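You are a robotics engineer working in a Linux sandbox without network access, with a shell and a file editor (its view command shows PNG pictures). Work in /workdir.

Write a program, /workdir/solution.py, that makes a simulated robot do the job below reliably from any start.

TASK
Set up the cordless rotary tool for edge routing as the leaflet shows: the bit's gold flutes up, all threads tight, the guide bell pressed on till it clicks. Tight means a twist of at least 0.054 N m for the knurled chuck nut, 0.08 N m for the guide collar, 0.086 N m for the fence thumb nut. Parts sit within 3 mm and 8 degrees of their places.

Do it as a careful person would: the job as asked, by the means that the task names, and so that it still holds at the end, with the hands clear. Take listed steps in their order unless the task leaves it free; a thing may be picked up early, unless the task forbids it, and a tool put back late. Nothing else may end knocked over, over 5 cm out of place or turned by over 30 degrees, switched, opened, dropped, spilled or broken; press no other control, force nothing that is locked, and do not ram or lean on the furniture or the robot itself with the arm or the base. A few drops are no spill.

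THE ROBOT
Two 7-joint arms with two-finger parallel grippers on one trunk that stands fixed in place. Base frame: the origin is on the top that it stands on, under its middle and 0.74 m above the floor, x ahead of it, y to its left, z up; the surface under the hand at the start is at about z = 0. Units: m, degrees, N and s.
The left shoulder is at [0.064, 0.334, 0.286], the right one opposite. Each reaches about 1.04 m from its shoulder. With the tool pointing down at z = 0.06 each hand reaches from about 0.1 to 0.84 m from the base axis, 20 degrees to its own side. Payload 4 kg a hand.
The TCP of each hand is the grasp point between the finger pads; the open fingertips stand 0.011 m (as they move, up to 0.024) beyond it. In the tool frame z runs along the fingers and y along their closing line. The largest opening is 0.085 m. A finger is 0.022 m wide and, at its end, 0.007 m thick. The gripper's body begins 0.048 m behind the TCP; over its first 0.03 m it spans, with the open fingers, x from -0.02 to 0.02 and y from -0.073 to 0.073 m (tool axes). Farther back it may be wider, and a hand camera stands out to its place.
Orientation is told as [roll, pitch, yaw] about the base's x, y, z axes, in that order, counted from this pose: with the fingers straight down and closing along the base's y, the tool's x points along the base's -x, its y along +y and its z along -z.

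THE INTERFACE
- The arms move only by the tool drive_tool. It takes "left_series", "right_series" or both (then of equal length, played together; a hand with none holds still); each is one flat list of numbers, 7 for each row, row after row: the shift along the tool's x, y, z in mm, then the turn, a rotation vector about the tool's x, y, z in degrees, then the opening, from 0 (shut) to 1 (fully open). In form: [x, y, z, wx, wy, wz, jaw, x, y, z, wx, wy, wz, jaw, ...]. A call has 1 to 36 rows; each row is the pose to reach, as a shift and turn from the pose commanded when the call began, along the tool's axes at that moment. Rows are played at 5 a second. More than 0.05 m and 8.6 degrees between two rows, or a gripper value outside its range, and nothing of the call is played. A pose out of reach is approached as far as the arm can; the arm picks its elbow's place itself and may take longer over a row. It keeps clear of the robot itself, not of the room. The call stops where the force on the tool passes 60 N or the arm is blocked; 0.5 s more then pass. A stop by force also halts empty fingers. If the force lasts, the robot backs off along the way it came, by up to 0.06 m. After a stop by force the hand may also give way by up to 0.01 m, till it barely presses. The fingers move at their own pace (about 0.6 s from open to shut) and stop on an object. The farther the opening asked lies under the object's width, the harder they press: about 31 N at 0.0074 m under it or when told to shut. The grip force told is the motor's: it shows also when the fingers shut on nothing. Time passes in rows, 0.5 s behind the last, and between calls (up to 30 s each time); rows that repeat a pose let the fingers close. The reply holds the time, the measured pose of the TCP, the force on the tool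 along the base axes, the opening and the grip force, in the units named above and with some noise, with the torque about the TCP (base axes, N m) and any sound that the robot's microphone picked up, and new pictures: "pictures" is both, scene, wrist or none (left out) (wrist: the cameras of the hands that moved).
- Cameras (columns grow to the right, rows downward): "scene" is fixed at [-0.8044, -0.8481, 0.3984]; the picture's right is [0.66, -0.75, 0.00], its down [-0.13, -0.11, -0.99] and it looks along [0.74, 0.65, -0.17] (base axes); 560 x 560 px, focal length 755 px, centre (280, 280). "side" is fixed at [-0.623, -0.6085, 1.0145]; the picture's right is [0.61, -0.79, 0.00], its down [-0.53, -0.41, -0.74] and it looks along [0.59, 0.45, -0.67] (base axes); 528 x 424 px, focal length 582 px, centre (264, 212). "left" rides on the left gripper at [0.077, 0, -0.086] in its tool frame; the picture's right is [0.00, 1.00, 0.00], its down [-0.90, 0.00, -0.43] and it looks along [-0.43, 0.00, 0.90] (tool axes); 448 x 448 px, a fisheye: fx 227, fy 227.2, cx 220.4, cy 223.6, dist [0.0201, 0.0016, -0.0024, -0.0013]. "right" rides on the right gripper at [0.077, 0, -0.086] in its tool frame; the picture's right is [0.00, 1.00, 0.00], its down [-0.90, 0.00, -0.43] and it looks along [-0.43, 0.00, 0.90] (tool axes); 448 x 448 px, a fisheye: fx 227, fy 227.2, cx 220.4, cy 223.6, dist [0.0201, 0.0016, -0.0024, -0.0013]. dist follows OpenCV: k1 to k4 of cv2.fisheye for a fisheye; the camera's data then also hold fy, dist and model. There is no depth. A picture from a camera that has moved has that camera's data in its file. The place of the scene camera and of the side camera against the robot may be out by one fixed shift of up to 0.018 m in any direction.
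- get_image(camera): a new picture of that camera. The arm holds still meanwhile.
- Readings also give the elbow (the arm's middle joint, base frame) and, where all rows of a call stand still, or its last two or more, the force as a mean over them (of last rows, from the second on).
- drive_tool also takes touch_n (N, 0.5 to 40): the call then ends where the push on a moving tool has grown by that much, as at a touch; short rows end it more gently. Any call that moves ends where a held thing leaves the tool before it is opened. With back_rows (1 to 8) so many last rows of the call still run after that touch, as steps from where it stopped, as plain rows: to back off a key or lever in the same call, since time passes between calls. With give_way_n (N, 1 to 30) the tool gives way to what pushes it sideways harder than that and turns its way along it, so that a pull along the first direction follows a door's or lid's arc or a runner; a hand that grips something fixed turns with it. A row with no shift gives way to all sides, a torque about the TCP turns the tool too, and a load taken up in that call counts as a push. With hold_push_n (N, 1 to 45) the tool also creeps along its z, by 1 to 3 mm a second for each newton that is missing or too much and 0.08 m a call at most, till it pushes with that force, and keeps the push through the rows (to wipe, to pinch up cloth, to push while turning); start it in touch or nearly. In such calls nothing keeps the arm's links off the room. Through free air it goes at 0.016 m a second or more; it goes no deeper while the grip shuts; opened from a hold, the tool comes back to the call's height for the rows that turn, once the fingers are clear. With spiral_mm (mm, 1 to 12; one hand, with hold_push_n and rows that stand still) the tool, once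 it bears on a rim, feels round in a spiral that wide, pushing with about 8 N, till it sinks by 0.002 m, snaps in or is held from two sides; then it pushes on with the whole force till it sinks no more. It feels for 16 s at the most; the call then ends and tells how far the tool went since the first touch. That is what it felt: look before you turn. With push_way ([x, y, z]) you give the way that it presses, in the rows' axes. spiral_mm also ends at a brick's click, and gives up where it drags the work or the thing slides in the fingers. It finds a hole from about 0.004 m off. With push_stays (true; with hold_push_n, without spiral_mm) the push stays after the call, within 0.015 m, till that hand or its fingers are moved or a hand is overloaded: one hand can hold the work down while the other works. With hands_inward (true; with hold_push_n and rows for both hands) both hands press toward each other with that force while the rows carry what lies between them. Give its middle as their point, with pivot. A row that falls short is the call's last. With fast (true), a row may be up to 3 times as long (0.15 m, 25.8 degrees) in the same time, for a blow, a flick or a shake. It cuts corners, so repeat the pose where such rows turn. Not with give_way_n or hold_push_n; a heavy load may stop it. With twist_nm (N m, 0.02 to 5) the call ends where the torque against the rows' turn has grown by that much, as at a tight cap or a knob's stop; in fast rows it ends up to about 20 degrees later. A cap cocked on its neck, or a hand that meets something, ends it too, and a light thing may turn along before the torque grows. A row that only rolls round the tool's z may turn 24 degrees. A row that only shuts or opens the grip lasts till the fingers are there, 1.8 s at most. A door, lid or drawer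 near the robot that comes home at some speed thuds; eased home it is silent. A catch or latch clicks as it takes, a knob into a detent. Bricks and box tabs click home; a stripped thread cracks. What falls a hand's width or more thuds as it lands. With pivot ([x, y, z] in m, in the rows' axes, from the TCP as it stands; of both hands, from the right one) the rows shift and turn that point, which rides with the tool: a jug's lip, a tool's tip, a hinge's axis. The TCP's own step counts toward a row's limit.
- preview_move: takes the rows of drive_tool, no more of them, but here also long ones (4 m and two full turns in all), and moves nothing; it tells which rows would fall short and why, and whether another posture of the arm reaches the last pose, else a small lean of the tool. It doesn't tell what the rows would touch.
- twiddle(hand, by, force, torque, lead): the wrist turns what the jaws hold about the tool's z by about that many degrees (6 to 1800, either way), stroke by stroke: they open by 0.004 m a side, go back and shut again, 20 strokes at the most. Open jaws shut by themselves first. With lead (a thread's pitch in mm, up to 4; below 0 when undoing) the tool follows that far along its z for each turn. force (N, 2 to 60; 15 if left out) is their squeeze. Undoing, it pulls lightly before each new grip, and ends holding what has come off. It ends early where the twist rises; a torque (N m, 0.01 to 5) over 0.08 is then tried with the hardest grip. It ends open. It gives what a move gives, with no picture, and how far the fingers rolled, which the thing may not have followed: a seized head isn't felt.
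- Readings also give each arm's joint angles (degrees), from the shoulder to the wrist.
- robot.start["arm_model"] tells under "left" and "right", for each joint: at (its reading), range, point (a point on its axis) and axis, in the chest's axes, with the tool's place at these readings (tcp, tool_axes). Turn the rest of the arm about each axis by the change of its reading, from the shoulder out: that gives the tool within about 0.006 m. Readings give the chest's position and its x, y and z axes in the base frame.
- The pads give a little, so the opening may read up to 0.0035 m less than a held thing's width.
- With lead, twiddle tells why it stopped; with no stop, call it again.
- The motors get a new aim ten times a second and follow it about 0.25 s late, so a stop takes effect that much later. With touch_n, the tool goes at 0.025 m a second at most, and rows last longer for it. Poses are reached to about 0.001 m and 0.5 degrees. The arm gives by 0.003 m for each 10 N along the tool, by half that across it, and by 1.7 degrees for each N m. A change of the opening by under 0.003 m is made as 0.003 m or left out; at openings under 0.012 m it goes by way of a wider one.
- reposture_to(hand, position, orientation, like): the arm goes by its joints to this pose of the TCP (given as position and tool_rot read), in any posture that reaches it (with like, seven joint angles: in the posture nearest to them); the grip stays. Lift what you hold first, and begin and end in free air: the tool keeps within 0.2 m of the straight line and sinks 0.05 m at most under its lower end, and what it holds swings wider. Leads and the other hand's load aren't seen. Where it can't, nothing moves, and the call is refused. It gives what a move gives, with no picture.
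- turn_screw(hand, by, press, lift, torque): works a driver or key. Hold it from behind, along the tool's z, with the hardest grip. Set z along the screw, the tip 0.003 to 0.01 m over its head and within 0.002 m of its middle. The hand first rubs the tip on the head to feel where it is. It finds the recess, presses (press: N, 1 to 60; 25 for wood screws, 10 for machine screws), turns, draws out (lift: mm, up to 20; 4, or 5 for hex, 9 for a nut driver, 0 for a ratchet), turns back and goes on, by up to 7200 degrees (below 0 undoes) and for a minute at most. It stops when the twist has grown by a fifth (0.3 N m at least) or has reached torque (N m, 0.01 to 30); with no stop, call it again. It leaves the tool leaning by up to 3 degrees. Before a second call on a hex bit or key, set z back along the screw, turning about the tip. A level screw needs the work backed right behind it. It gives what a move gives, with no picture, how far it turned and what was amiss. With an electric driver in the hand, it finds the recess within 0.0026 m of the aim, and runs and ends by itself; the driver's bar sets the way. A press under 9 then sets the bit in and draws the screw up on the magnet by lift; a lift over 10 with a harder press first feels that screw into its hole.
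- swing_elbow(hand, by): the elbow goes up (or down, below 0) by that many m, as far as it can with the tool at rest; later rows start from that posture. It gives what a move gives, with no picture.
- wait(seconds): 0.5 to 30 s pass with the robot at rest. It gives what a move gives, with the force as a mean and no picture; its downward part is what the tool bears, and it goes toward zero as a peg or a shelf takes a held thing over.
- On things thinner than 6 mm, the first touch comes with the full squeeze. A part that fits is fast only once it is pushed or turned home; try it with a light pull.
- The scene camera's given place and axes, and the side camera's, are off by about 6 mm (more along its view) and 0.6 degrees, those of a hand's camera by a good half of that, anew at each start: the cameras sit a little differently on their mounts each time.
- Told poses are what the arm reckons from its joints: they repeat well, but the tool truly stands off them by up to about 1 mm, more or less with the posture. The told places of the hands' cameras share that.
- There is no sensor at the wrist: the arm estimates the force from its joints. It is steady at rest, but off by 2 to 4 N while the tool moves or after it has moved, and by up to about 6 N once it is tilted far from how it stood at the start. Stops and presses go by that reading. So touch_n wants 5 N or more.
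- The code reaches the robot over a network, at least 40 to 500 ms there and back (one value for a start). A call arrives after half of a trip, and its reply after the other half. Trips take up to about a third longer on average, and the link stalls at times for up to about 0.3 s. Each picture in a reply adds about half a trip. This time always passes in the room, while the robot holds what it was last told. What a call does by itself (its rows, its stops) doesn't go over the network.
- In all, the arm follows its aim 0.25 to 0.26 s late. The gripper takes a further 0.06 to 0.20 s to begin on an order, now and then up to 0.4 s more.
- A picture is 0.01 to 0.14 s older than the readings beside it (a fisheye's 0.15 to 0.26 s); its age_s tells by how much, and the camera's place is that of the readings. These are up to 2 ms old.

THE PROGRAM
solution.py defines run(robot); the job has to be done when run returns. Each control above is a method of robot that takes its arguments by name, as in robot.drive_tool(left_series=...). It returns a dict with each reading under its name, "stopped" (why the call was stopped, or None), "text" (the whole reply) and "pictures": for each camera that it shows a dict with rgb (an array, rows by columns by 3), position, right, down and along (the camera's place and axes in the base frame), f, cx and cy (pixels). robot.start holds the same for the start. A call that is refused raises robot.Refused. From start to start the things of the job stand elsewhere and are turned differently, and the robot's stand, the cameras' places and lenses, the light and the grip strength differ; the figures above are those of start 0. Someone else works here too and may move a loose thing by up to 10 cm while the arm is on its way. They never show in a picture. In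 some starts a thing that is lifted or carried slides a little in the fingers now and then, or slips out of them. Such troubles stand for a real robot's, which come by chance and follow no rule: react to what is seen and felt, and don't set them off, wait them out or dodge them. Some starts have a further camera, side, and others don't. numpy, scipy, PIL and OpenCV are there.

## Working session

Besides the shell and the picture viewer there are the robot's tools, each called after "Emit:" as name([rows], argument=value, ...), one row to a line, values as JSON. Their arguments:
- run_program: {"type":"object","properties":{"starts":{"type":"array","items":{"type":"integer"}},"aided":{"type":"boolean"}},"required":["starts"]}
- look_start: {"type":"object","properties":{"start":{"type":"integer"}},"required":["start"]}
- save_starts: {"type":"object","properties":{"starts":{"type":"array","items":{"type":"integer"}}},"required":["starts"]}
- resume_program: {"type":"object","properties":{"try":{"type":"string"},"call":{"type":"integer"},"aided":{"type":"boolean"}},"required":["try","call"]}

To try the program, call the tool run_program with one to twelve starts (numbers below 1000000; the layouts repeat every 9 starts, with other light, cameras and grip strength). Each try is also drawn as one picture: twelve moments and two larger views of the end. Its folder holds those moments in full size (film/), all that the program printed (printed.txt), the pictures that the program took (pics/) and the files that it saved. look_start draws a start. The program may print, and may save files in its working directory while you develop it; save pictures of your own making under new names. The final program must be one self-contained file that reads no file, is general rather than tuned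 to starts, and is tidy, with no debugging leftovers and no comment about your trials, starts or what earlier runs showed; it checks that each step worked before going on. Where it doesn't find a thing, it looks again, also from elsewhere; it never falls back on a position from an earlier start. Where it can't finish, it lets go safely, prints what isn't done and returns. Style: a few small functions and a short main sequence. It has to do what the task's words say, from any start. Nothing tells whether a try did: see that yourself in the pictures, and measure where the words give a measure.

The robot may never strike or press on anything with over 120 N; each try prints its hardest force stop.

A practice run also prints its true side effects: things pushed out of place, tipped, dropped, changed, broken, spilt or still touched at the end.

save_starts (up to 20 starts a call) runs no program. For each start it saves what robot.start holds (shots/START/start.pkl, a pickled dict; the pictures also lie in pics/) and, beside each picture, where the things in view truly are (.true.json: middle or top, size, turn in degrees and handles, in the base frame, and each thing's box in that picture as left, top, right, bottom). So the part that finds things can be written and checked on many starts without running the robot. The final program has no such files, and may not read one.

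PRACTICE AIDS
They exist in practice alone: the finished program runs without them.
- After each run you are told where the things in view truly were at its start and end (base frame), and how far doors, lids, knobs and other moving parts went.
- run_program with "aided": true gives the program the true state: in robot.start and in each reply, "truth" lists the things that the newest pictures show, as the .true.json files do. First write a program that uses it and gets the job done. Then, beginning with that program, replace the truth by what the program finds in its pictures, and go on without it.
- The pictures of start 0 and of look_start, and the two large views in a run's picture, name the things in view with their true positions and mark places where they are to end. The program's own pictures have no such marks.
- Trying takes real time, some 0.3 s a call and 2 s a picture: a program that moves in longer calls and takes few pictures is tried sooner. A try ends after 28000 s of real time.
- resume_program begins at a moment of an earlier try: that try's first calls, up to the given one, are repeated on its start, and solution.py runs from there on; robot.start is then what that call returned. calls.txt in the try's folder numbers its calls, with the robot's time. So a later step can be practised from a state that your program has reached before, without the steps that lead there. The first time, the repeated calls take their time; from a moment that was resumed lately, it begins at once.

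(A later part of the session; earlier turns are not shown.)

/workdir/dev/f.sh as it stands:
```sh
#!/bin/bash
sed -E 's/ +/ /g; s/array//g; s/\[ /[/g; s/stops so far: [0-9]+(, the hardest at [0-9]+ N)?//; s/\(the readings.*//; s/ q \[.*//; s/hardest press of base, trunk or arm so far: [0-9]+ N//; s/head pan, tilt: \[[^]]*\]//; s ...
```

```bash
cd /workdir && for s in 118 121 122; do awk '/DROP #.* collet/,/Step: bit/' runs/083_start$s/log.txt | dev/f.sh 150 | grep -v "SCORE\|ELBOW" | head -12; echo; done; awk '/DROP #.* chuck/,/Step: guide col/' runs/083_start122/log.txt | dev/f.sh 150 | grep -v "SCORE\|ELBOW" | tail -22; awk '/Step: fence/,0' runs/083_start123/log.txt | grep -v "SCORE\|ELBOW\|TRUE in" | cut -c1-260 | grep -B4 -A2 "Trying" | head -60
```

```text
DROP #92 collet leg 1 from [146.02 37.33 169.81 112.5 ]
 ! #93 t=117 r [146 37.8 188 ] [-0.1, -0.1, 1.2] w 0.0127 heard: thud
 shut 0.0 [145.3 37.3 217.8] [0.2, 2.9, 0.3]
 TRUE moved collet [146 37 10] yaw -90.0 tilt 0
Trying again: the collet slipped out of the fingers.
 spot #127 collet 2 [147.61 38.45 20 180 ] 0.90
 plan collet [147.61 38.45 37.8 120 0 ] [120.0]
 ease [147.51 37.54 37.8 120 0 ] [147.4 37.3 37.4]
 settle #143 [147.51 37.54 37.8 120 0 ] miss [-0.01 -0.04 -0.2 ]
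 shut 0.0068 [147.4 37.5 37.6] [1.5, 2.7, 0.2]
 settle #146 [147.51 37.54 37.8 142.5 0 ] miss [0.09 0.06 -0.2 ]
 shut 0.0072 [147.6 37.6 37.5] [1.6, 2.1, -0.1]

DROP #89 collet leg 1 from [144.84 85.98 189.37 112.5 ]
 ! #90 t=115 r [144.9 86.1 207 ] [-0.4, -0.6, -0.2] w 0.0128 heard: thud
 shut 0.0 [144.9 86.1 236.7] [-0.1, 0.3, -1.0]
Trying again: the collet slipped out of the fingers.
 TRUE moved collet [145 85 10] yaw -118.0 tilt 0
 spot #124 collet 2 [144.95 83.91 20 180 ] 0.57
 suspects #124 collet [([139.02, 235.81, 6.3 ]), ([148.02, 81.81, 6.3 ])]
 sight_fallen #138 collet [139.02 235.81 6.3 ] None
 sight_fallen #149 collet [148.02 81.81 6.3 ] (0.0, None, ([144.67, 84.68, 20 , 0 ]))
 plan collet [144.67 84.68 37.8 120 0 ] [120.0]
 ease [144.25 84.98 37.8 120 0 ] [144.3 85.4 39.1]
 settle #169 [144.25 84.98 37.8 120 0 ] miss [-0.05 0.12 0.5 ]

DROP #92 collet leg 0 from [145.19 41 62.63 112.5 ]
 shut 0.0 [145.4 39.7 110.2] [1.9, 1.2, -0.7]
 TRUE moved collet [146 41 10] yaw -98.0 tilt 0
Trying again: the collet slipped out of the fingers.
 spot #127 collet 2 [145.7 41.26 20 180 ] 0.81
 plan collet [145.7 41.26 37.8 135 0 ] [135.0]
 ease [146.21 40.8 37.8 135 0 ] [145.2 41.8 37.2]
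 settle #144 [146.21 40.8 37.8 135 0 ] miss [-0.11 -0 0.5 ]
 shut 0.007 [146.1 40.7 38.2] [2.3, 1.5, 1.0]
 settle #149 [146.21 40.8 37.8 157.5 0 ] miss [-0.21 0.2 0 ]
 shut 0.0067 [145.9 40.9 37.8] [1.7, 0.0, 0.7]
 hold collet 0.0 [-0.29 0 17.8 ] lean 0.0

 TRUE moved knurled chuck nut [24 133 7] yaw 80.0 tilt 90
 spot #369 chuck nut 2 [87.66 145.61 34 180 ] 0.53
 suspects #369 chuck nut [([26.35, 132.78, 10.3 ])]
 sight_fallen #379 chuck nut [26.35 132.78 10.3 ] (90, 0.0, ([24.71, 133.2 , 7.3 , 168 , 90 ]))
 plan chuck nut [11.8 135.94 26.38 168 27 ] [168.0]
 settle #402 [11.8 135.94 31.38 168 27 ] miss [0.3 -0.04 0.22]
 ease [11.8 135.94 20.38 168 27 ] [11.6 136 26.1]
 shut 0.0141 [10.6 136.5 26.9] [0.6, -1.6, 6.9]
 hold chuck nut 90 [-4.1 -0 24.03] lean -63.0
 seating [124.66 -49.59 169.2 135 ]
 settle #430 [138.49 -63.41 239.76 135 -63 ] miss [0.21 -0.19 -0.16]
 ease [138.88 -63.52 179.76 135 -63 ] [138.7 -63.7 184.5]
 lower [2.1, 1.5, 0.2] top [124.83 -49.88 169.98 135 ]
 ! #446 t=753 r [124.9 -49.8 187.5] [-0.6, -1.0, -0.2] w 0.0221 fingers rolled: 720.0 | strokes: 5

 ! #448 t=793 r [124.8 -49.5 187.5] [3.0, 0.3, -0.7] w 0.0221 fingers rolled: 357.0 | strokes: 4 | stopped: the twist at the wrist rose to the torque 

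 ! #450 t=806 r [124.5 -49.9 188.4] [0.2, 1.3, 0.7] w 0.0221 fingers rolled: 2.0 | strokes: 2 | stopped: the twist at the wrist rose to the torque ask

 TRUE moved knurled chuck nut [125 -50 169] yaw 113.0 tilt 0
== #458 t 818.4 real 789
Step: guide collar
    cannot follow [ 165.58 -340.61   23.03  -15.     15.  ] z [0.29 0.29 0.29 0.12] row 9 (row 9: joint 4 at its end (1 is at the shoulder); short by 0.006 m and 0.0 degrees; another pos [ 63  25 -15  78   6  78  12]
    cannot follow [ 162.84 -331.06   22.97 -105.    -35.  ] z [0.29 0.29 0.29 0.09] row 10 (row 10: the arm would meet the robot's body; short by 0.029 m and 0.0 degrees; no clear postur [ 63  25 -15  78   6  78  12]
    cannot follow [ 162.84 -331.06   22.97 -105.    -35.  ] z [0.29 0.29 0.29 0.2 ] row 9 (row 9: the arm would meet the robot's body; short by 0.029 m and 0.0 degrees; no clear posture  [ 63  25 -15  78   6  78  12]
    cannot follow [ 162.84 -331.06   22.97 -105.    -35.  ] z [0.29 0.29 0.29 0.12] row 9 (row 9: the arm would meet the robot's body; short by 0.029 m and 0.0 degrees; no clear posture  [ 63  25 -15  78   6  78  12]
Trying again: the fence is where the hand cannot get at it.
    spot #943 fence 2 [ 160.08 -338.79   10.   -105.  ] 0.94
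    cannot follow [ 165.02 -340.11   23.03  -15.     15.  ] z [0.29 0.29 0.29 0.09]  [ 63  25 -16  78   7  78  11]
--
    ! #1022 t=1574 l [ 168.9 -184.8  208.1] [0.3, 1.5, -2.2] w 0.0396 heard: thud | stopped in row 6 (left hand): the held thing left the tool; the commanded pose is now the measured one
  SHORT [ 169.23 -185.31  208.13 -104.26    0.  ] [ 168.9 -184.8  208.1] [76.8, 33.9, -2.1, 78.0, 1.4, 68.0, 25.3]
    ! #1023 t=1574 l [ 168.9 -184.9  207.7] [-0.6, 1.0, -1.5] w 0.0 stopped in row 1 (left hand): the held thing left the tool; the commanded pose is now the measured one
  SHORT [ 169.23 -185.31  208.13 -104.26    0.  ] [ 168.9 -184.9  207.7] [76.7, 34.0, -2.1, 78.1, 1.4, 68.0, 25.3]
Trying again: the left hand could not get to its place.
    TRUE moved edge fence [ 171. -185.    9.] yaw -100.0 tilt 0
    spot #1037 fence 2 [ 169.03 -185.62   10.    -99.  ] 0.97
--
  shows #1116 thumb nut True [ -45.02 -200.22   43.51  -90.  ] [0.0149, 0.0852]
DROP #1118 thumb nut leg 0 from [  37.68 -154.15   43.41  -90.  ]
  shut 0.0 [  38.4 -153.6   86.4] [0.8, -0.6, -0.8]
    TRUE moved fence thumb nut [  39. -155.    7.] yaw -113.0 tilt 0
Trying again: the thumb nut slipped out of the fingers.
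    not sighted #1133 thumb nut
    not sighted #1133 thumb nut
--
  shut 0.0149 [  38.6 -154.3   26.5] [-1.1, 1.7, -1.6]
    hold thumb nut 0.0 [-0.08  0.   12.35] lean 0.0
    ! #1288 t=2076 l [  39.  -154.5   56.3] [-0.2, -0.6, -1.0] w 0.0 stopped in row 6 (left hand): the held thing left the tool; the commanded pose is now the measured one
  SHORT [  39.17 -153.99   56.65  -90.      0.  ] [  39.  -154.5   56.3] [91.2, 41.3, -1.6, 97.5, 1.4, 41.2, -3.7]
Trying again: the thumb nut slipped out of the fingers.
    spot #1304 thumb nut 2 [  39.41 -155.25   14.    -90.  ] 0.82
  plan thumb nut [  39.41 -155.25   26.5   -90.      0.  ] [-125.0, -55.0]
```

```bash
cd /workdir; ls; wc -l src/*; cat dev/build.sh; cat dev/sub.py
```

```text
dev
log.txt
pics
runs
shots
solution.py
src
src_v1
src_v10
src_v2
src_v3
src_v4
src_v5
src_v6
src_v7
src_v8
src_v9
start0
  265 src/1_vision.py
  228 src/2_parts.py
  270 src/3_hand.py
  834 src/4_steps.py
 1597 total
#!/bin/bash
cd /workdir; cat src/[0-9]_*.py > solution.py; for f in "$@"; do cat $f >> solution.py; done; python3 -c "import ast;ast.parse(open('solution.py').read())"
P='/workdir/src/2_parts.py'; H='/workdir/src/3_hand.py'; S='/workdir/src/4_steps.py'; V='/workdir/src/1_vision.py'
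def sub(f,a,b,n=1):
    s=open(f).read(); assert s.count(a)>=1,(f,a); assert n==0 or s.count(a)==n,(a,s.count(a)); open(f,'w').write(s.replace(a,b))
def between(f,a,b,new):
    s=open(f).read(); i=s.index(a); j=s.index(b,i+1) if b else len(s); open(f,'w').write(s[:i]+new+s[j:])
```

```bash
cd /workdir; cat src/3_hand.py
```

```text
# ---------------------------------------------------------------- the hands

FULL_OPENING = 0.085
TRAVEL_Z = 0.29        # TCP height at which any held part clears the finished tool
HOVER_Z = 0.09         # TCP height at which open fingers clear every loose part
TOUCH_N = 8
WRIST_TURN = 152       # how far the heading may go to either side
POINTING_DOWN = np.diag([1.0, -1.0, -1.0])
FINGER_WIDTH = 22 * MM
FINGER_LENGTH = 24 * MM   # from the TCP to the shut fingertips
WRIST_BACK = 0.31         # from the TCP to the wrist's bend
UPPER_ARM, FOREARM = 0.421, 0.314
ELBOW_LIMIT = 0.32        # x from which the elbow is too near the window
HAND_BULK = np.array([    # spheres [x, y, z, radius] round the hand behind its fingers, in the tool's axes
    (0, -48, -58, 26), (0, 48, -58, 26), (75, 0, -95, 24), (-40, 0, -96, 28), (58, -25, -150, 26), (58, 25, -150, 26),
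    (0, 0, -105, 42), (0, 0, -150, 46), (0, 0, -195, 46), (0, 0, -240, 46), (0, 0, -285, 46)]) * MM


def with_lean(pose):
    return np.r_[pose, 0][:5]


def upright(pose):
    return np.r_[pose[:4], 0]


def tool_axes(pose):
    return spin(*pose[3:]) @ POINTING_DOWN


def backed_off(pose, height):
    """The hand's pose drawn back along its fingers, to that height at least, but not far to the side."""
    pose = with_lean(pose)
    back = max(height - pose[2], 0)
    return shifted(pose, x=np.clip(back * np.tan(np.radians(pose[4])), -0.12, 0.12), z=back)


class Hand:
    def __init__(self, robot, side):
        self.robot, self.side = robot, side
        self.sign = 1 if side == "left" else -1
        self.shoulder = np.array([0.064, 0.334 * self.sign, 0.286])
        self.ahead = -80 * self.sign                   # the heading in the middle of the wrist's range
        self.facing = -90 if side == "left" else 180   # the heading for work on the tool
        self.mount = np.zeros(6)
        self.mount_weight = np.diag(1 / np.array([0.003, 0.003, 0.004, 0.006, 0.006, 0.006]))
        self.hold, self.jaw, self.sounds = None, FULL_OPENING, []
        self.read(robot.start)
        self.resume()

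    def read(self, reply):
        self.text, self.stopped = reply["text"], reply["stopped"]
        self.position = np.array(reply[f"{self.side}_position"])
        turn = Rotation.from_euler("xyz", reply[f"{self.side}_tool_rot"], degrees=True)
        self.axes = turn.as_matrix() @ tool_axes([0, 0, 0, 180])
        self.width = reply[f"{self.side}_grip_width"]
        self.push = reply[f"{self.side}_contact_force"][2]
        self.joints = reply[f"{self.side}_joint angles"]
        self.elbow = reply[f"{self.side}_elbow"]
        self.sounds += re.findall(r"heard: (.*)", self.text)

    def resume(self):
        """Takes the measured pose as the commanded one, as the robot does after a stop."""
        heading, lean = np.degrees(np.arctan2([self.axes[0, 1], -self.axes[2, 0]], -np.diag(self.axes)[1:]))
        self.aim = np.r_[self.position, wrapped(heading, self.ahead - self.sign * self.joints[6]), lean]
        self.aim_axes = self.axes

    def holds(self):
        """Whether the fingers still have the part that they took."""
        return self.hold is not None and self.width > 0.4 * self.hold.part.width

    def bulk(self, pose, jaw=None):
        """Spheres [x, y, z, radius] round the hand and arm at a pose; with an opening, round the fingers too."""
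        fingers = [] if jaw is None else [(0, side * (jaw / 2 + aside), z, 0.012)
                                          for side in (-1, 1) for aside, z in ((0, 0.012), (0.01, -0.02))]
        spheres = np.vstack([*fingers, HAND_BULK])
        spheres[:, :3] = pose[:3] + spheres[:, :3] @ tool_axes(pose).T
        wrist = pose[:3] - WRIST_BACK * tool_axes(pose)[:, 2]
        return np.vstack([spheres, np.linspace([*wrist, 0.04], [*self.elbow_for(wrist), 0.09], 4)[1:]])

    def elbow_for(self, wrist):
        """Where the raised elbow stands with the wrist at a place."""
        reach = np.linalg.norm(wrist - self.shoulder)
        way = (wrist - self.shoulder) / reach
        along = min((UPPER_ARM ** 2 - FOREARM ** 2 + reach ** 2) / (2 * reach), UPPER_ARM)
        up = ([0, 0, 1] - way[2] * way) / np.hypot(*way[:2])
        return self.shoulder + along * way + np.sqrt(UPPER_ARM ** 2 - along ** 2) * up

    def works_at(self, points):
        """Whether each point on the top is far enough from the arm's own foot for it to work there."""
        return np.linalg.norm((points - self.shoulder)[..., :2], axis=-1) > 0.28

    def can_turn_to(self, heading):
        return abs(wrapped(heading - self.ahead)) <= WRIST_TURN

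    def stations(self, start, pose, stride, turn=8, lean=8):
        """Even steps from start to a pose, none of them over a stride, turn or lean."""
        goal = with_lean(placed(pose, heading=wrapped(pose[3], self.ahead)))
        count = max(np.linalg.norm(goal[:3] - start[:3]) / stride, np.hypot(*(goal - start)[3:] / [turn, lean]), 1)
        return list(np.linspace(start, goal, int(np.ceil(count)) + 1)[1:])

    def series(self, stations, jaw):
        rows = [[*self.aim_axes.T @ (station[:3] - self.aim[:3]) / MM,
                 *Rotation.from_matrix(self.aim_axes.T @ tool_axes(station)).as_rotvec(degrees=True),
                 min(jaw / FULL_OPENING, 1)] for station in stations]
        return {f"{self.side}_series": np.ravel(rows).tolist()}

    def play(self, stations, **options):
        """Drives through the stations; False where the robot stopped or fell short."""
        if np.abs(self.aim_axes - tool_axes(self.aim)).max() > 0.008:  # knocked askew: first straighten up
            stations = [self.aim, *stations]
        for first in range(0, len(stations), 20):
            chunk = stations[first:first + 20]
            self.read(self.robot.drive_tool(**self.series(chunk, self.jaw), **options))
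            if self.stopped or "out of reach" in self.text:
                self.resume()
                return False
            self.aim, self.aim_axes = chunk[-1], tool_axes(chunk[-1])
        return True

    def move(self, pose, stride=0.03):
        """Goes straight to a pose through free air; False where it fell short or was stopped."""
        return self.play(self.stations(self.aim, pose, stride))

    def mind_elbow(self):
        """Raises the elbow if it has swung out toward the window, as it does when the hand leans or turns."""
        if self.elbow[0] > 0.22 and abs(self.joints[2]) > 25:
            self.read(self.robot.swing_elbow(hand=self.side, by=0.15))

    def go(self, pose, stride=0.03):
        """Goes straight to a pose, minding the elbow."""
        for part_way in self.stations(self.aim, pose, np.inf, np.inf, 10):
            self.mind_elbow()
            start, elbow_limit = self.aim, max(ELBOW_LIMIT, self.elbow[0] + 0.01)
            arrived = self.move(part_way, stride) or ("blocked" not in self.text and self.move(part_way, stride))
            if not arrived or self.elbow[0] > elbow_limit:
                self.move(start)
                raise Unfinished(f"the {self.side} hand could not get to its place")

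    def rise(self, height, stride=0.03):
        if self.aim[2] < height - MM:
            self.go(backed_off(self.aim, height), stride)

    def can_follow(self, path, jaw):
        wrists = [pose[:3] - WRIST_BACK * tool_axes(pose)[:, 2] for pose in path]
        if not all(0.23 < np.linalg.norm(wrist - self.shoulder) < 0.745 for wrist in wrists):
            return False
        stations = [self.aim]
        for pose in path:
            stations += self.stations(stations[-1], pose, 0.1, 30, 30)
        reply = self.robot.preview_move(**self.series(stations[1:37], jaw))
        return "row" not in str(reply.get(f"{self.side} hand would fall short"))

    def ceilings(self, pose):
        """Heights for crossing over a place: the lower ones only far out, where the arm is stretched."""
        return (TRAVEL_Z, 0.2, 0.12) if apart(pose, self.shoulder) > 0.56 else (TRAVEL_Z,)

    def risen(self, pose):
        """The pose drawn back to the lowest height for crossing."""
        return backed_off(pose, min(self.ceilings(pose)))

    def routes(self, pose):
        """Ways to a pose: back along the fingers, across, and down along the fingers; the highest first."""
        goal = with_lean(placed(pose, heading=wrapped(pose[3], self.ahead)))
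        for leave, arrive in sorted(product(self.ceilings(self.aim), self.ceilings(goal)), key=sum, reverse=True):
            up, down = backed_off(self.aim, leave), backed_off(goal, arrive)
            turned = placed(up, heading=goal[3]) if goal[4] else up  # a hand that leans as it turns swings the wrist
            between = placed((turned + down) / 2, z=max(up[2], down[2]))
            yield [up, turned, *([between] if leave != arrive else []), down, goal]
            if between[0] < 0.08 and leave != arrive:  # a raised elbow has no room beside the mast
                yield [up, turned, np.r_[0.08, between[1:]], down, goal]

    def follow(self, route, stride=0.03):
        for pose in route:
            if np.abs((pose - self.aim) / [MM, MM, MM, 1, 1]).max() > 0.5:
                self.go(pose, stride)
        if np.linalg.norm(self.position - self.aim[:3]) > 2 * MM:  # in free air, only a stop leaves such a gap
            self.aim = np.r_[self.position, self.aim[3:]]

    def travel(self, pose):
        routes = list(self.routes(pose))
        self.follow(next((route for route in routes if self.can_follow(route, self.jaw)), routes[0]))

    def grip(self, opening):
        self.jaw = opening
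        self.play([self.aim] * 2)

    def settle(self, pose):
        """Goes to a pose exactly. The joints stick, so each correction comes from above."""
        self.go(pose, stride=0.015)
        aim = self.aim.copy()
        for _ in range(4):
            miss = pose[:2] - self.position[:2]
            if np.linalg.norm(miss) < 0.35 * MM:
                return
            aim[:2] += miss * (0.5 if np.linalg.norm(miss) < MM else 1)
            if not self.play([shifted(aim, z=rise) for rise in (3 * MM, 1.5 * MM, 0)]):
                raise Unfinished(f"the {self.side} hand met something")

    def ease(self, pose):
        """Goes slowly down to a pose, or until a touch that is felt twice: sticking joints can feel like one."""
        start, pose = self.aim, self.stations(self.aim, pose, 1)[-1]
        while True:
            before = self.position[2]
            if self.play(self.stations(self.aim, pose, 1.5 * MM), touch_n=TOUCH_N):
                return
            self.aim = pose + (start - pose) * (self.position[2] - pose[2]) / (start[2] - pose[2])
            self.aim_axes = tool_axes(self.aim)
            if self.position[2] > before - 0.7 * MM:
                return

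    def lower(self, distance):
        self.ease(shifted(self.aim, z=-distance))

    def twiddle(self, by, torque, lead):
        """Screws the held part on; returns the degrees rolled and whether the torque was reached."""
        self.read(self.robot.twiddle(hand=self.side, by=by, force=15, torque=torque, lead=lead))
        self.resume()
        self.jaw = self.width
        rolled = re.search(r"fingers rolled: (-?[\d.]+)", self.text)
        return float(rolled[1]) if rolled else 0.0, "rose to the torque" in self.text

    def reposture(self, x, y, heading, like):
        self.read(self.robot.reposture_to(hand=self.side, position=[x, y, 0.41],
                                          orientation=[0, 0, wrapped(heading + 180)], like=like))
        self.resume()

    def draw_in(self):
        """Leans the upper arm back, which draws the hand toward its shoulder and keeps the elbow from swinging."""
        x, y, _ = self.shoulder + (self.position - self.shoulder) * 0.22 / apart(self.position, self.shoulder)
        self.reposture(x, y, self.aim[3], [self.joints[0], min(self.joints[1], -20), *self.joints[2:]])

    def make_ready(self):
        """Takes the elbow-up posture in front of the robot."""
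        self.draw_in()
        self.reposture(0.23, 0.16 * self.sign, -130 * self.sign, [45, -18, 0, 92, 0, 105, 85])

    def park(self):
        """Stretches out to the side, clear of the other arm's work."""
        self.make_ready()
        self.reposture(0.06, 0.57 * self.sign, 0, [-90, -18, 0, 92, 0, 105, 90])
        self.reposture(0.06, 0.75 * self.sign, 0, [-90, 14, 0, 70, 0, 96, 90])

    def look(self):
        self.read(self.robot.wait(seconds=0.5))
        return View(self.robot.get_image(camera=self.side)["pictures"][self.side], self.mount)

    def triangulate(self, part, sightings, guess, slack):
        """A part's pose from (view, pose) sightings, its height being known to slack. Also refines the mount."""
        marks = circle(25, count=4) if part.turns else circle(0, count=1)
        seen = [(view, view.project(laid(marks, pose))) for view, pose in sightings]
        start = np.r_[self.mount, placed(sightings[-1][1], z=guess[2])]
        unit = np.r_[[MM] * 9, 1]
        blur = 0.25 * len(marks) ** 0.5 * part.vague

        def errors(x):
            mount, pose = np.split(start + x * unit, [6])
            pixels = [view.remount(mount).project(laid(marks, pose)) - shown for view, shown in seen]
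            return np.r_[np.ravel(pixels) / blur, self.mount_weight @ (mount - self.mount),
                         (pose[2] - guess[2]) / slack, x[9] / 30]

        fit = least_squares(errors, np.zeros(10))
        if np.abs(fit.fun).max() > 5:
            raise Unfinished(f"the views of the {part.name} disagree")
        spread = np.linalg.inv(fit.jac.T @ fit.jac)[:6, :6] * MM ** 2
        self.mount, pose = np.split(start + fit.x * unit, [6])
        self.mount_weight = np.linalg.cholesky(np.linalg.inv(spread)).T
        return pose
```

```bash
cd /workdir; sed -n 1,430p src/4_steps.py
```

```text
# ---------------------------------------------------------------- finding and measuring

SURVEYS = {  # pairs of hand poses from which the top is searched, the likeliest first
    "right": [[(0.19, 0.06, TRAVEL_Z, 180), (0.19, 0.18, TRAVEL_Z, 180)],
              [(0.18, 0.10, TRAVEL_Z, 90), (0.08, 0.10, TRAVEL_Z, 120)],
              [(0.20, -0.04, TRAVEL_Z, 200), (0.20, 0.04, TRAVEL_Z, 130)]],
    "left": [[(0.09, -0.13, TRAVEL_Z, -90), (0.20, -0.13, TRAVEL_Z, -90)],
             [(0.14, -0.12, TRAVEL_Z, -170), (0.18, -0.22, TRAVEL_Z, -170)],
             [(0.22, -0.22, TRAVEL_Z, -60), (0.26, -0.27, TRAVEL_Z, -90)]]}


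def look_from(hand, stations):
    views = []
    for station in stations:
        hand.move(station)
        views.append(hand.look())
    return views


def survey(hand, stations):
    with suppress(Unfinished):  # a view from short of there will do
        hand.travel(stations[0])
    return look_from(hand, stations)


def spot_standing(views, part, levels, heading, turn=180, allowed=None):
    """The best pose for a part that stands on one of the levels anywhere in a survey, and its score."""
    x, y, _ = np.mean([view.position for view in views], axis=0)
    return max((spot(views, part, np.r_[x, y, level + part.height, heading], 0.24, turn, allowed) for level in levels),
               key=lambda find: find[1])


def fixture_finds(hand, part, surveys, heading, turn):
    """Yields a fixture's rough pose from each survey that shows it, and that survey's views."""
    for stations in surveys:
        views = survey(hand, stations)
        pose, score = spot_standing(views, part, [0.0], heading, turn)
        if score >= part.least:
            yield pose, views
    raise Unfinished(f"the {part.name} is nowhere to be seen")


def look_closely(hand, bench, place):
    """Two views from low over a place, with the hand on whichever side has room; none if it has no room."""
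    for height, back, turn in product((0.1, 0.15, 0.2), (0.05, 0.11), (0, 45, -45, 90, -90, 135, -135, 180)):
        beside = shifted(np.r_[place[:2], height, wrapped(hand.facing + turn, hand.ahead), 0], x=-back)
        looks = [shifted(beside, turn=by) for by in (-35, 35)]
        route = bench.approach(hand, looks, looks[-1], FULL_OPENING)
        if route:
            hand.follow(route)
            views = look_from(hand, looks)
            step_out(hand, bench, hand.jaw)
            return views
    return []


def search_closely(hand, bench, part, views):
    """The shape and pose of a part that a survey leaves in doubt, as it may have fallen over; or None."""
    for place in suspects(views, part, partial(bench.may_be, hand, None)) if part in FALLEN else ():
        close = look_closely(hand, bench, place)
        found = close and sight_closely(close, part, place, bench.level)
        if found:
            return found
    return None


def find_part(hand, bench, part, attempt):
    """A loose part's shape and pose, standing or fallen, and the survey that showed it."""
    surveys, levels = SURVEYS[hand.side], [0.0]
    if part in (COLLET, BIT, CHUCK_NUT):
        over = placed(bench.rack, 0.13)
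        surveys = [[placed(shifted(over, x=x), heading=hand.facing) for x in (0.045, -0.025)]] + surveys
        levels = {COLLET: [RACK.height + MM, 0.0], BIT: [RACK.height], CHUCK_NUT: [RACK.height, 0.0]}[part]
    for stations in surveys[attempt // 2:] + surveys[:attempt // 2]:
        views = survey(hand, stations)
        pose, score = spot_standing(views, part, levels, hand.facing, allowed=partial(bench.may_be, hand, part))
        doubtful = score < part.least + (0.15 if attempt else 0)
        found = doubtful and search_closely(hand, bench, part, views)
        if found or score >= part.least:
            shape, pose = found or (part, pose)
            if not (shape.tilt or bench.is_on_rack(pose[:3])):
                pose = placed(pose, bench.level(pose[:3]) + part.height)
            return shape, pose, views
    raise Unfinished(f"the {part.name} is nowhere to be seen")


def measure(hand, part, guess, views, reach=8 * MM, slack=0.7 * MM):
    """A part's exact pose, from close views of it."""
    if part is BIT:
        pose = cross_flutes(views, guess)
    else:
        sightings = [(view, sight(view, part, guess, reach)) for view in views]
        sightings = [sighting for sighting in sightings if sighting[1] is not None]
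        pose = hand.triangulate(part, sightings, guess, slack) if len(sightings) >= min(2, len(views)) else None
    if pose is None:
        raise Unfinished(f"the {part.name} is not where it should be")
    return pose


def calibrate(hand, part, guess, height):
    """Measures a round face on the tool from five sides, which also shows how the camera sits."""
    for above in (placed(guess, height, hand.facing), placed(guess, height + 0.015, hand.facing - 20)):
        stations = [shifted(above, y=0.06 * hand.sign, z=0.05), *(shifted(above, turn=turn) for turn in (-45, 0, 45)),
                    shifted(above, z=0.06)]
        with suppress(Unfinished):
            hand.travel(stations[0])
            return measure(hand, part, guess, look_from(hand, stations), reach=14 * MM, slack=0.3 * MM)
    raise Unfinished(f"the {part.name} cannot be measured")


def sight_on_tool(hand, part, goal, within):
    """The pose of a part that is within a distance of its goal on the tool, or None. The hand is over the goal."""
    above = placed(goal, max(goal[2] + 0.035, 0.23), hand.facing)
    hand.rise(above[2])
    hand.grip(FULL_OPENING)
    for turns in ((-35, 35), (15, -50)):
        with suppress(Unfinished):
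            views = look_from(hand, [shifted(above, turn=turn) for turn in turns])
            pose = measure(hand, ON_TOOL.get(part, part), goal, views, reach=4 * MM, slack=2 * MM)
            if np.linalg.norm(pose[:3] - goal[:3]) < within and abs(pose[3] - goal[3]) < 6:
                return pose
    return None


def inspect(hand, part, goal):
    """The pose of a part on the tool, which must be close to its goal. The bit has play, the fence vague edges."""
    pose = sight_on_tool(hand, part, goal, {BIT: 3, FENCE: 4}.get(part, 2.5) * MM)
    if pose is None:
        raise Unfinished(f"the {part.name} does not sit in its place")
    return pose


# ---------------------------------------------------------------- keeping clear

class Bench:
    """The fixtures, and rounded boxes round all that the hands must stay clear of."""

    def __init__(self):
        self.shaft = self.rack = self.pegs = None
        self.boxes, self.failed_grips = [], []
        origin = np.zeros(4)
        self.add(origin, (520, 0, 500), (100, 1000, 500))         # the window
        self.add(origin, (0, 0, 15), (0, 0, 15), 52)              # the trunk's foot, its plate and its pole
        self.add(origin, (30, 0, 75), (40, 32, 18))
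        self.add(origin, (0, 0, 180), (0, 0, 90), 22)
        for side in (-1, 1):                                      # the arms' feet
            self.add(origin, (60, 332 * side, 150), (0, 0, 150), 52)

    def add(self, pose, middle, half_size, rounding=0, tilt=0):
        axes = spin(pose[3], tilt)
        self.boxes.append((pose[:3] + axes @ middle * MM, axes, np.multiply(half_size, MM), rounding * MM))

    def add_fixtures(self, shaft, rack):
        self.shaft, self.rack = shaft, rack
        pegs = [shifted(rack, x=x * MM, z=13 * MM)[:3] for x in (-50, 0, 50)]
        self.pegs = np.array(sorted(pegs, key=partial(apart, shaft)))  # the collet's and bit's sleeves, and a pin
        self.add(placed(shaft, z=0), (0, 0, 23), (43, 43, 23))         # the stand
        self.add(placed(shaft, z=0), (0, 0, 120), (0, 0, 60), 25)      # the tool

    def add_leaflet(self, views, y):
        """Adds the leaflet that the views show standing behind the rack's row, at about that y."""
        pose, _ = spot(views, LEAFLET, np.r_[self.rack[0] + 0.06, y, 0, 0, 27], 0.1, turn=15)
        self.add(pose, (100, 0, 150), (100, 212, 150), 3, pose[4])

    @contextmanager
    def minding(self, *box):
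        """Keeps clear of one more box for a while."""
        index = len(self.boxes)
        self.add(*box)
        yield
        del self.boxes[index]

    def distance(self, points):
        return np.min([np.linalg.norm(np.maximum(np.abs((points - middle) @ axes) - half_size, 0), axis=-1) - rounding
                       for middle, axes, half_size, rounding in self.boxes], axis=0)

    def may_be(self, hand, standing, points):
        """Whether a part that a hand can fetch could be at each point, standing or (with None for it) fallen."""
        beside = [np.linalg.norm((points - sleeve)[..., :2], axis=-1) > 7 * MM for sleeve in self.pegs[:2]]
        free = np.all([self.distance(np.minimum(points, [1, 1, 0.02])) > MM, hand.works_at(points), *beside], axis=0)
        return self.is_on_rack(points) & (standing in (COLLET, BIT)) | free & (standing is not BIT)

    def is_mostly_bare(self, points):
        return (self.distance(points) > 0.02) & is_within(points, self.shaft, (0.35, 0.17))

    def peg_gap(self, part, grip):
        """How far the fingers stay off the rack's pegs as they come down to a grip pose and shut."""
        x, y, z = ((self.pegs - grip[:3]) @ tool_axes(grip)).T
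        beside = np.max([abs(x) - FINGER_WIDTH / 2, part.width / 2 - abs(y), abs(y) - part.jaw / 2 - 8 * MM], axis=0)
        return np.maximum(beside - 3.5 * MM, z - FINGER_LENGTH).min()

    def has_failed(self, grip):
        return any((np.abs(grip - failed) < [0.005, 0.005, 0.01, 25, 5]).all() for failed in self.failed_grips)

    def is_on_rack(self, points):
        return is_within(points, self.rack, (0.085, 0.02))

    def level(self, points):
        """The height of what is under each point: the rack, the stand's foot plate or the bare top."""
        return RACK.height * self.is_on_rack(points) + 6 * MM * is_within(points, self.shaft, (0.065, 0.041))

    def clearance(self, hand, path, jaw=None):
        poses = np.vstack([path[-1], *(np.linspace(a, b, 10) for a, b in zip(path, path[1:]))])
        spheres = np.vstack([hand.bulk(pose, jaw) for pose in poses])
        return (self.distance(spheres[:, :3]) - spheres[:, 3]).min()

    def open_places(self, hand, pose, jaw):
        """Poses level with the given one from which the hand can rise past all that overhangs, the nearest first."""
        least = min(self.clearance(hand, [pose], hand.width) - MM, 4 * MM)
        for step, way in [(0, 0), *product((0.02, 0.04, 0.07, 0.1), range(0, 360, 45))]:
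            out = pose + np.r_[step * spin(way)[:, 0], 0, 0]
            if (self.clearance(hand, [pose, out], hand.width) > least
                    and self.clearance(hand, [out, backed_off(out, TRAVEL_Z)], jaw) > least):
                yield out

    def approach(self, hand, path, grip, jaw, margin=4 * MM):
        """A clear route to the start of a path that ends over a grip pose, or None."""
        if all(hand.can_turn_to(pose[3]) for pose in path) and self.clearance(hand, [path[-1], grip], jaw) > margin:
            for route in hand.routes(path[0]):
                if (self.clearance(hand, route[-2:] + path, hand.jaw) > margin
                        and hand.can_follow(route + path + [grip], jaw)):
                    return route
        return None


def step_out(hand, bench, jaw):
    """Moves the hand sideways, if it could not rise with that opening from where it is."""
    places = list(bench.open_places(hand, hand.aim, jaw)) or [hand.aim]
    out = next((out for out in places if hand.can_follow([out, hand.risen(out)], jaw)), places[0])
    hand.follow([out], stride=0.015)


def crowding(hand, clutter, pose, tallest=0.037):
    """The most clutter under any piece of the hand that comes low enough to meet a loose part."""
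    return max((clutter.under(sphere, np.linspace(-0.02, 0.02, 9))
                for sphere in hand.bulk(pose) if sphere[2] - sphere[3] < tallest), default=0)


def tip_depth(lean):
    """How far the fingertips' lower corners reach below the TCP."""
    return FINGER_LENGTH * np.cos(np.radians(lean)) + FINGER_WIDTH / 2 * abs(np.sin(np.radians(lean)))


def tilt_along(pose, heading):
    """How far a part is tipped toward a heading, once the fingers have squared it."""
    return with_lean(pose)[4] * np.sign(np.cos(np.radians(heading - pose[3])))


def grip_pose(part, pose, heading, lean):
    """Where the hand stands to grip a standing part. When it leans, its fingertips' corners hold the part."""
    edge = np.copysign(FINGER_WIDTH / 2, lean)
    spot_held = placed(shifted(pose, x=part.ahead, z=part.reach - FINGER_LENGTH), heading=heading)
    corner = shifted(spot_held, x=edge * np.cos(np.radians(2 * lean)))
    return np.r_[corner[:3] - tool_axes([*corner, lean]) @ [edge, 0, FINGER_LENGTH], heading, lean]


def fallen_grip(bench, part, pose, least_bite, heading, lean, slide=None):
    """Where the hand stands to grip a fallen part, or None if the fingertips cannot get far enough round it there.

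    The grip is slid along the part (a short one: along the pads), or else leaves its foot free for standing on.
    """
    axes = spin(*pose[3:])
    pinch = pose[:3] + axes @ [part.ahead, part.aside, part.reach]
    pinch += (slide or 0) * (axes[:, 2] if part.askew < 90 else spin(heading)[:, 0])
    tcp = pinch + [0, 0, max(tip_depth(lean) - max(part.lies, 6 * MM), 0)]
    if slide is None:
        lowest = (tcp - pose[:3]) @ axes[:, 2] + part.height - tip_depth(lean - tilt_along(pose, heading))
        tcp += axes[:, 2] * max(part.floor - lowest, 0)
    tips = block(np.linspace(-11, 11, 5), np.linspace(-1, 1, 7) * (part.jaw / 2 / MM + 8), [FINGER_LENGTH / MM])
    tips = tips @ tool_axes([*tcp, heading, lean]).T
    tcp[2] = max(tcp[2], *bench.level(tcp + tips) - tips[:, 2])
    bite = pinch[2] - tcp[2] + tip_depth(lean)  # flat fingertips ride over a thin part, their corners don't
    return np.r_[tcp, heading, lean] if bite > max(least_bite, 0 if lean else 3 * MM) else None


def grip_cost(hand, bench, part, pose, clutter, grip):
    """How little room a grip leaves the fingers, the camera and the hand, and how far it turns the wrist."""
    pads = (part.width / 2 + np.arange(5, 15, 3) * MM) * [[-1], [1]]
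    room = bench.clearance(hand, [backed_off(grip, 0.12), grip], part.jaw)
    return (4 * clutter.under(placed(pose, heading=grip[3]), np.arange(-12, 13, 4) * MM, pads.ravel())
            + clutter.under(grip, np.arange(50, 101, 10) * MM, np.arange(-40, 41, 10) * MM)
            + 60 * max(0.03 - room, 0) + 2 * max(4 - bench.peg_gap(part, grip) / MM, 0)
            + abs(grip[3] - hand.facing) / 180)


def standing_grips(hand, part, pose, choices=((0,), (15, -15), (25, -25), (35, -35))):
    """Sets of poses in which a standing part can be gripped: upright ones first, then ever more leaning ones."""
    for leans in choices:
        step = 15 if not part.turns else 90 if part is FENCE and leans[0] else 360
        headings = wrapped(pose[3] + np.arange(0, 360, step), hand.ahead)
        yield [grip_pose(part, pose, heading, lean) for heading, lean in product(headings, leans)
               if part.turns or abs(heading - hand.facing) <= 135]


def righting_grips(hand, bench, part, pose, clutter, most_crowding):
    """The poses in which a fallen part can be gripped so that the hand can then turn it upright."""
    grips = [fallen_grip(bench, part, pose, 1.5 * MM, wrapped(pose[3] + turn, hand.ahead), lean)
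             for turn, lean in zip((0, 180), part.leans) if pose[4] == part.tilt]
    return [grip for grip in grips if grip is not None and crowding(hand, clutter, grip) < most_crowding]


def fallen_grips(hand, bench, part, pose, clutter):
    """Sets of poses in which a fallen part can be gripped: those that can right it first, then ones to move it by."""
    yield righting_grips(hand, bench, part, pose, clutter, 0.25)
    for bite, lean, turn in product((3 * MM, 1.5 * MM), (0, 27, 38), np.arange(0, part.askew + 1, 15)):
        headings = {*wrapped(pose[3] + np.array([turn, -turn, 180 + turn, 180 - turn]), hand.ahead)}
        grips = [fallen_grip(bench, part, pose, bite, *way) for way in product(headings, {lean, -lean}, part.slides)]
        yield [grip for grip in grips if grip is not None]


def hover_over(part, grip):
    return backed_off(grip, max(HOVER_Z, grip[2] + (0.05 if part.tilt else 0.035)))


def way_to(hand, bench, part, grip, margin):
    """The poses from which the hand looks at a part before it grips it, and a clear route there; or None."""
    hover = hover_over(part, grip)
    if part.tilt:
        choices = [[upright(hover)]]
    else:
        choices = [[shifted(hover, turn=by) for by in turns] for turns in ((-35, 35), (60, 0), (-60, 0)) if not grip[4]]
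    for looks in [*choices, [hover]]:
        route = bench.approach(hand, [*looks, hover], grip, part.jaw, margin)
        if route:
            return looks, route
    return None


def reach_for(hand, bench, part, pose, clutter, choices):
    """Takes the hand over a part for the best of the grips. Returns it, and the poses from which to look first."""
    step_out(hand, bench, hand.jaw)
    hand.mind_elbow()
    for margin, grips in product((4 * MM, -MM), choices):  # the spheres round the hand have some room to spare
        grips = [grip for grip in grips if hand.can_turn_to(grip[3]) and not bench.has_failed(grip)]
        for grip in sorted(grips, key=lambda grip: grip_cost(hand, bench, part, pose, clutter, grip))[:8]:
            way = way_to(hand, bench, part, grip, margin)
            if way:
                looks, route = way
                hand.follow(route)
                return grip, looks
    bench.failed_grips.clear()
    raise Unfinished(f"the {part.name} is where the hand cannot get at it")


# ---------------------------------------------------------------- picking up and putting in

PECKS = [0.33 * MM * count ** 0.5 * np.array([np.cos(2.4 * count), np.sin(2.4 * count)]) for count in range(90)]


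@dataclass
class Hold:
    """A part in the hand."""
    part: Part
    origin: np.ndarray    # where it was, with the hand's heading and its tilt toward that
    point: np.ndarray     # the part's own origin, in the tool's axes
    lean: float           # of the hand when the part is upright

    def hand_at(self, pose):
        """The hand's pose that puts the part at a pose."""
        lean = self.lean + with_lean(pose)[4]
        return np.r_[pose[:3] - tool_axes([*pose[:4], lean]) @ self.point, pose[3], lean]

    def frees_foot(self):
        """Whether the fingers leave a fallen part's foot free once it is turned upright."""
        tips = self.hand_at(np.r_[0, 0, self.part.height, 0])[2] - tip_depth(self.lean)
        return abs(self.origin[4]) == self.part.tilt and abs(self.lean) < 66 and tips > self.part.floor - 1.5 * MM

    def can_stand(self):
        """Whether the hand can stand the part on the top."""
        return not self.part.tilt or (self.frees_foot() and -58 < self.lean < 36)


def held_pose(hand):
    return np.r_[hand.position + hand.axes @ hand.hold.point, hand.aim[3]]


def hold_at(hand, part, pose, origin):
    """The hold on a part that has a pose between the fingers, which centre it."""
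    x, y, z = hand.axes.T @ (pose[:3] - hand.position)
    point = np.array([x, np.copysign(part.aside, y) if part.tilt else 0, z])
    return Hold(part, origin, point, hand.aim[4] - tilt_along(pose, hand.aim[3]))


def fits_grip(hand, part):
    return 0.75 * part.width - 1.5 * MM < hand.width < (part.jaw if part.tilt else part.width + 2.5 * MM)


def shows_at(view, part, pose):
    """Whether a part is still at a pose. One view does not tell it for the bit, nor for a fallen part."""
    if part is BIT or part.tilt:
        return True
    seen = sight(view, part, pose, 4 * MM)
    return seen is not None and apart(seen, pose) < 3.5 * MM


def feel_hold(hand):
    """Makes sure that the fingers have not shut on nothing."""
    if not hand.holds():
        raise Unfinished(f"the {hand.hold.part.name} slipped out of the fingers")


def check_hold(hand):
    """Makes sure of the held part, and allows for a flat one that has slid or tipped between the fingers."""
    part, view, pose = hand.hold.part, hand.look(), held_pose(hand)
    feel_hold(hand)
    seen = sight_held(view, part, pose) if part.turns and not part.solids else None
    if not (fits_grip(hand, part) and (seen is not None or shows_at(view, part, pose))):
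        raise Unfinished(f"the {part.name} has slid in the fingers")
    if seen is not None and (part.tilt or np.linalg.norm(seen[:3] - pose[:3]) > 3.5 * MM or abs(seen[4]) > 2.5):
        hand.hold = hold_at(hand, part, seen, hand.hold.origin)


def close_on(hand, part, grip):
    """Shuts the fingers at a grip pose and returns the width that they hold."""
    hand.grip(part.jaw)
    hand.settle(grip)
    hand.grip(0)
    return hand.width


def feel_collet(hand, pose):
    """The collet's pose at the height where the shut fingertips feel it: they must not catch its sleeve."""
    above = hand.aim
    hand.grip(0)
    hand.ease(placed(above, z=pose[2] + FINGER_LENGTH - 6 * MM))
    felt = placed(pose, z=hand.position[2] - FINGER_LENGTH)
    hand.go(above)
    hand.grip(COLLET.jaw)
```

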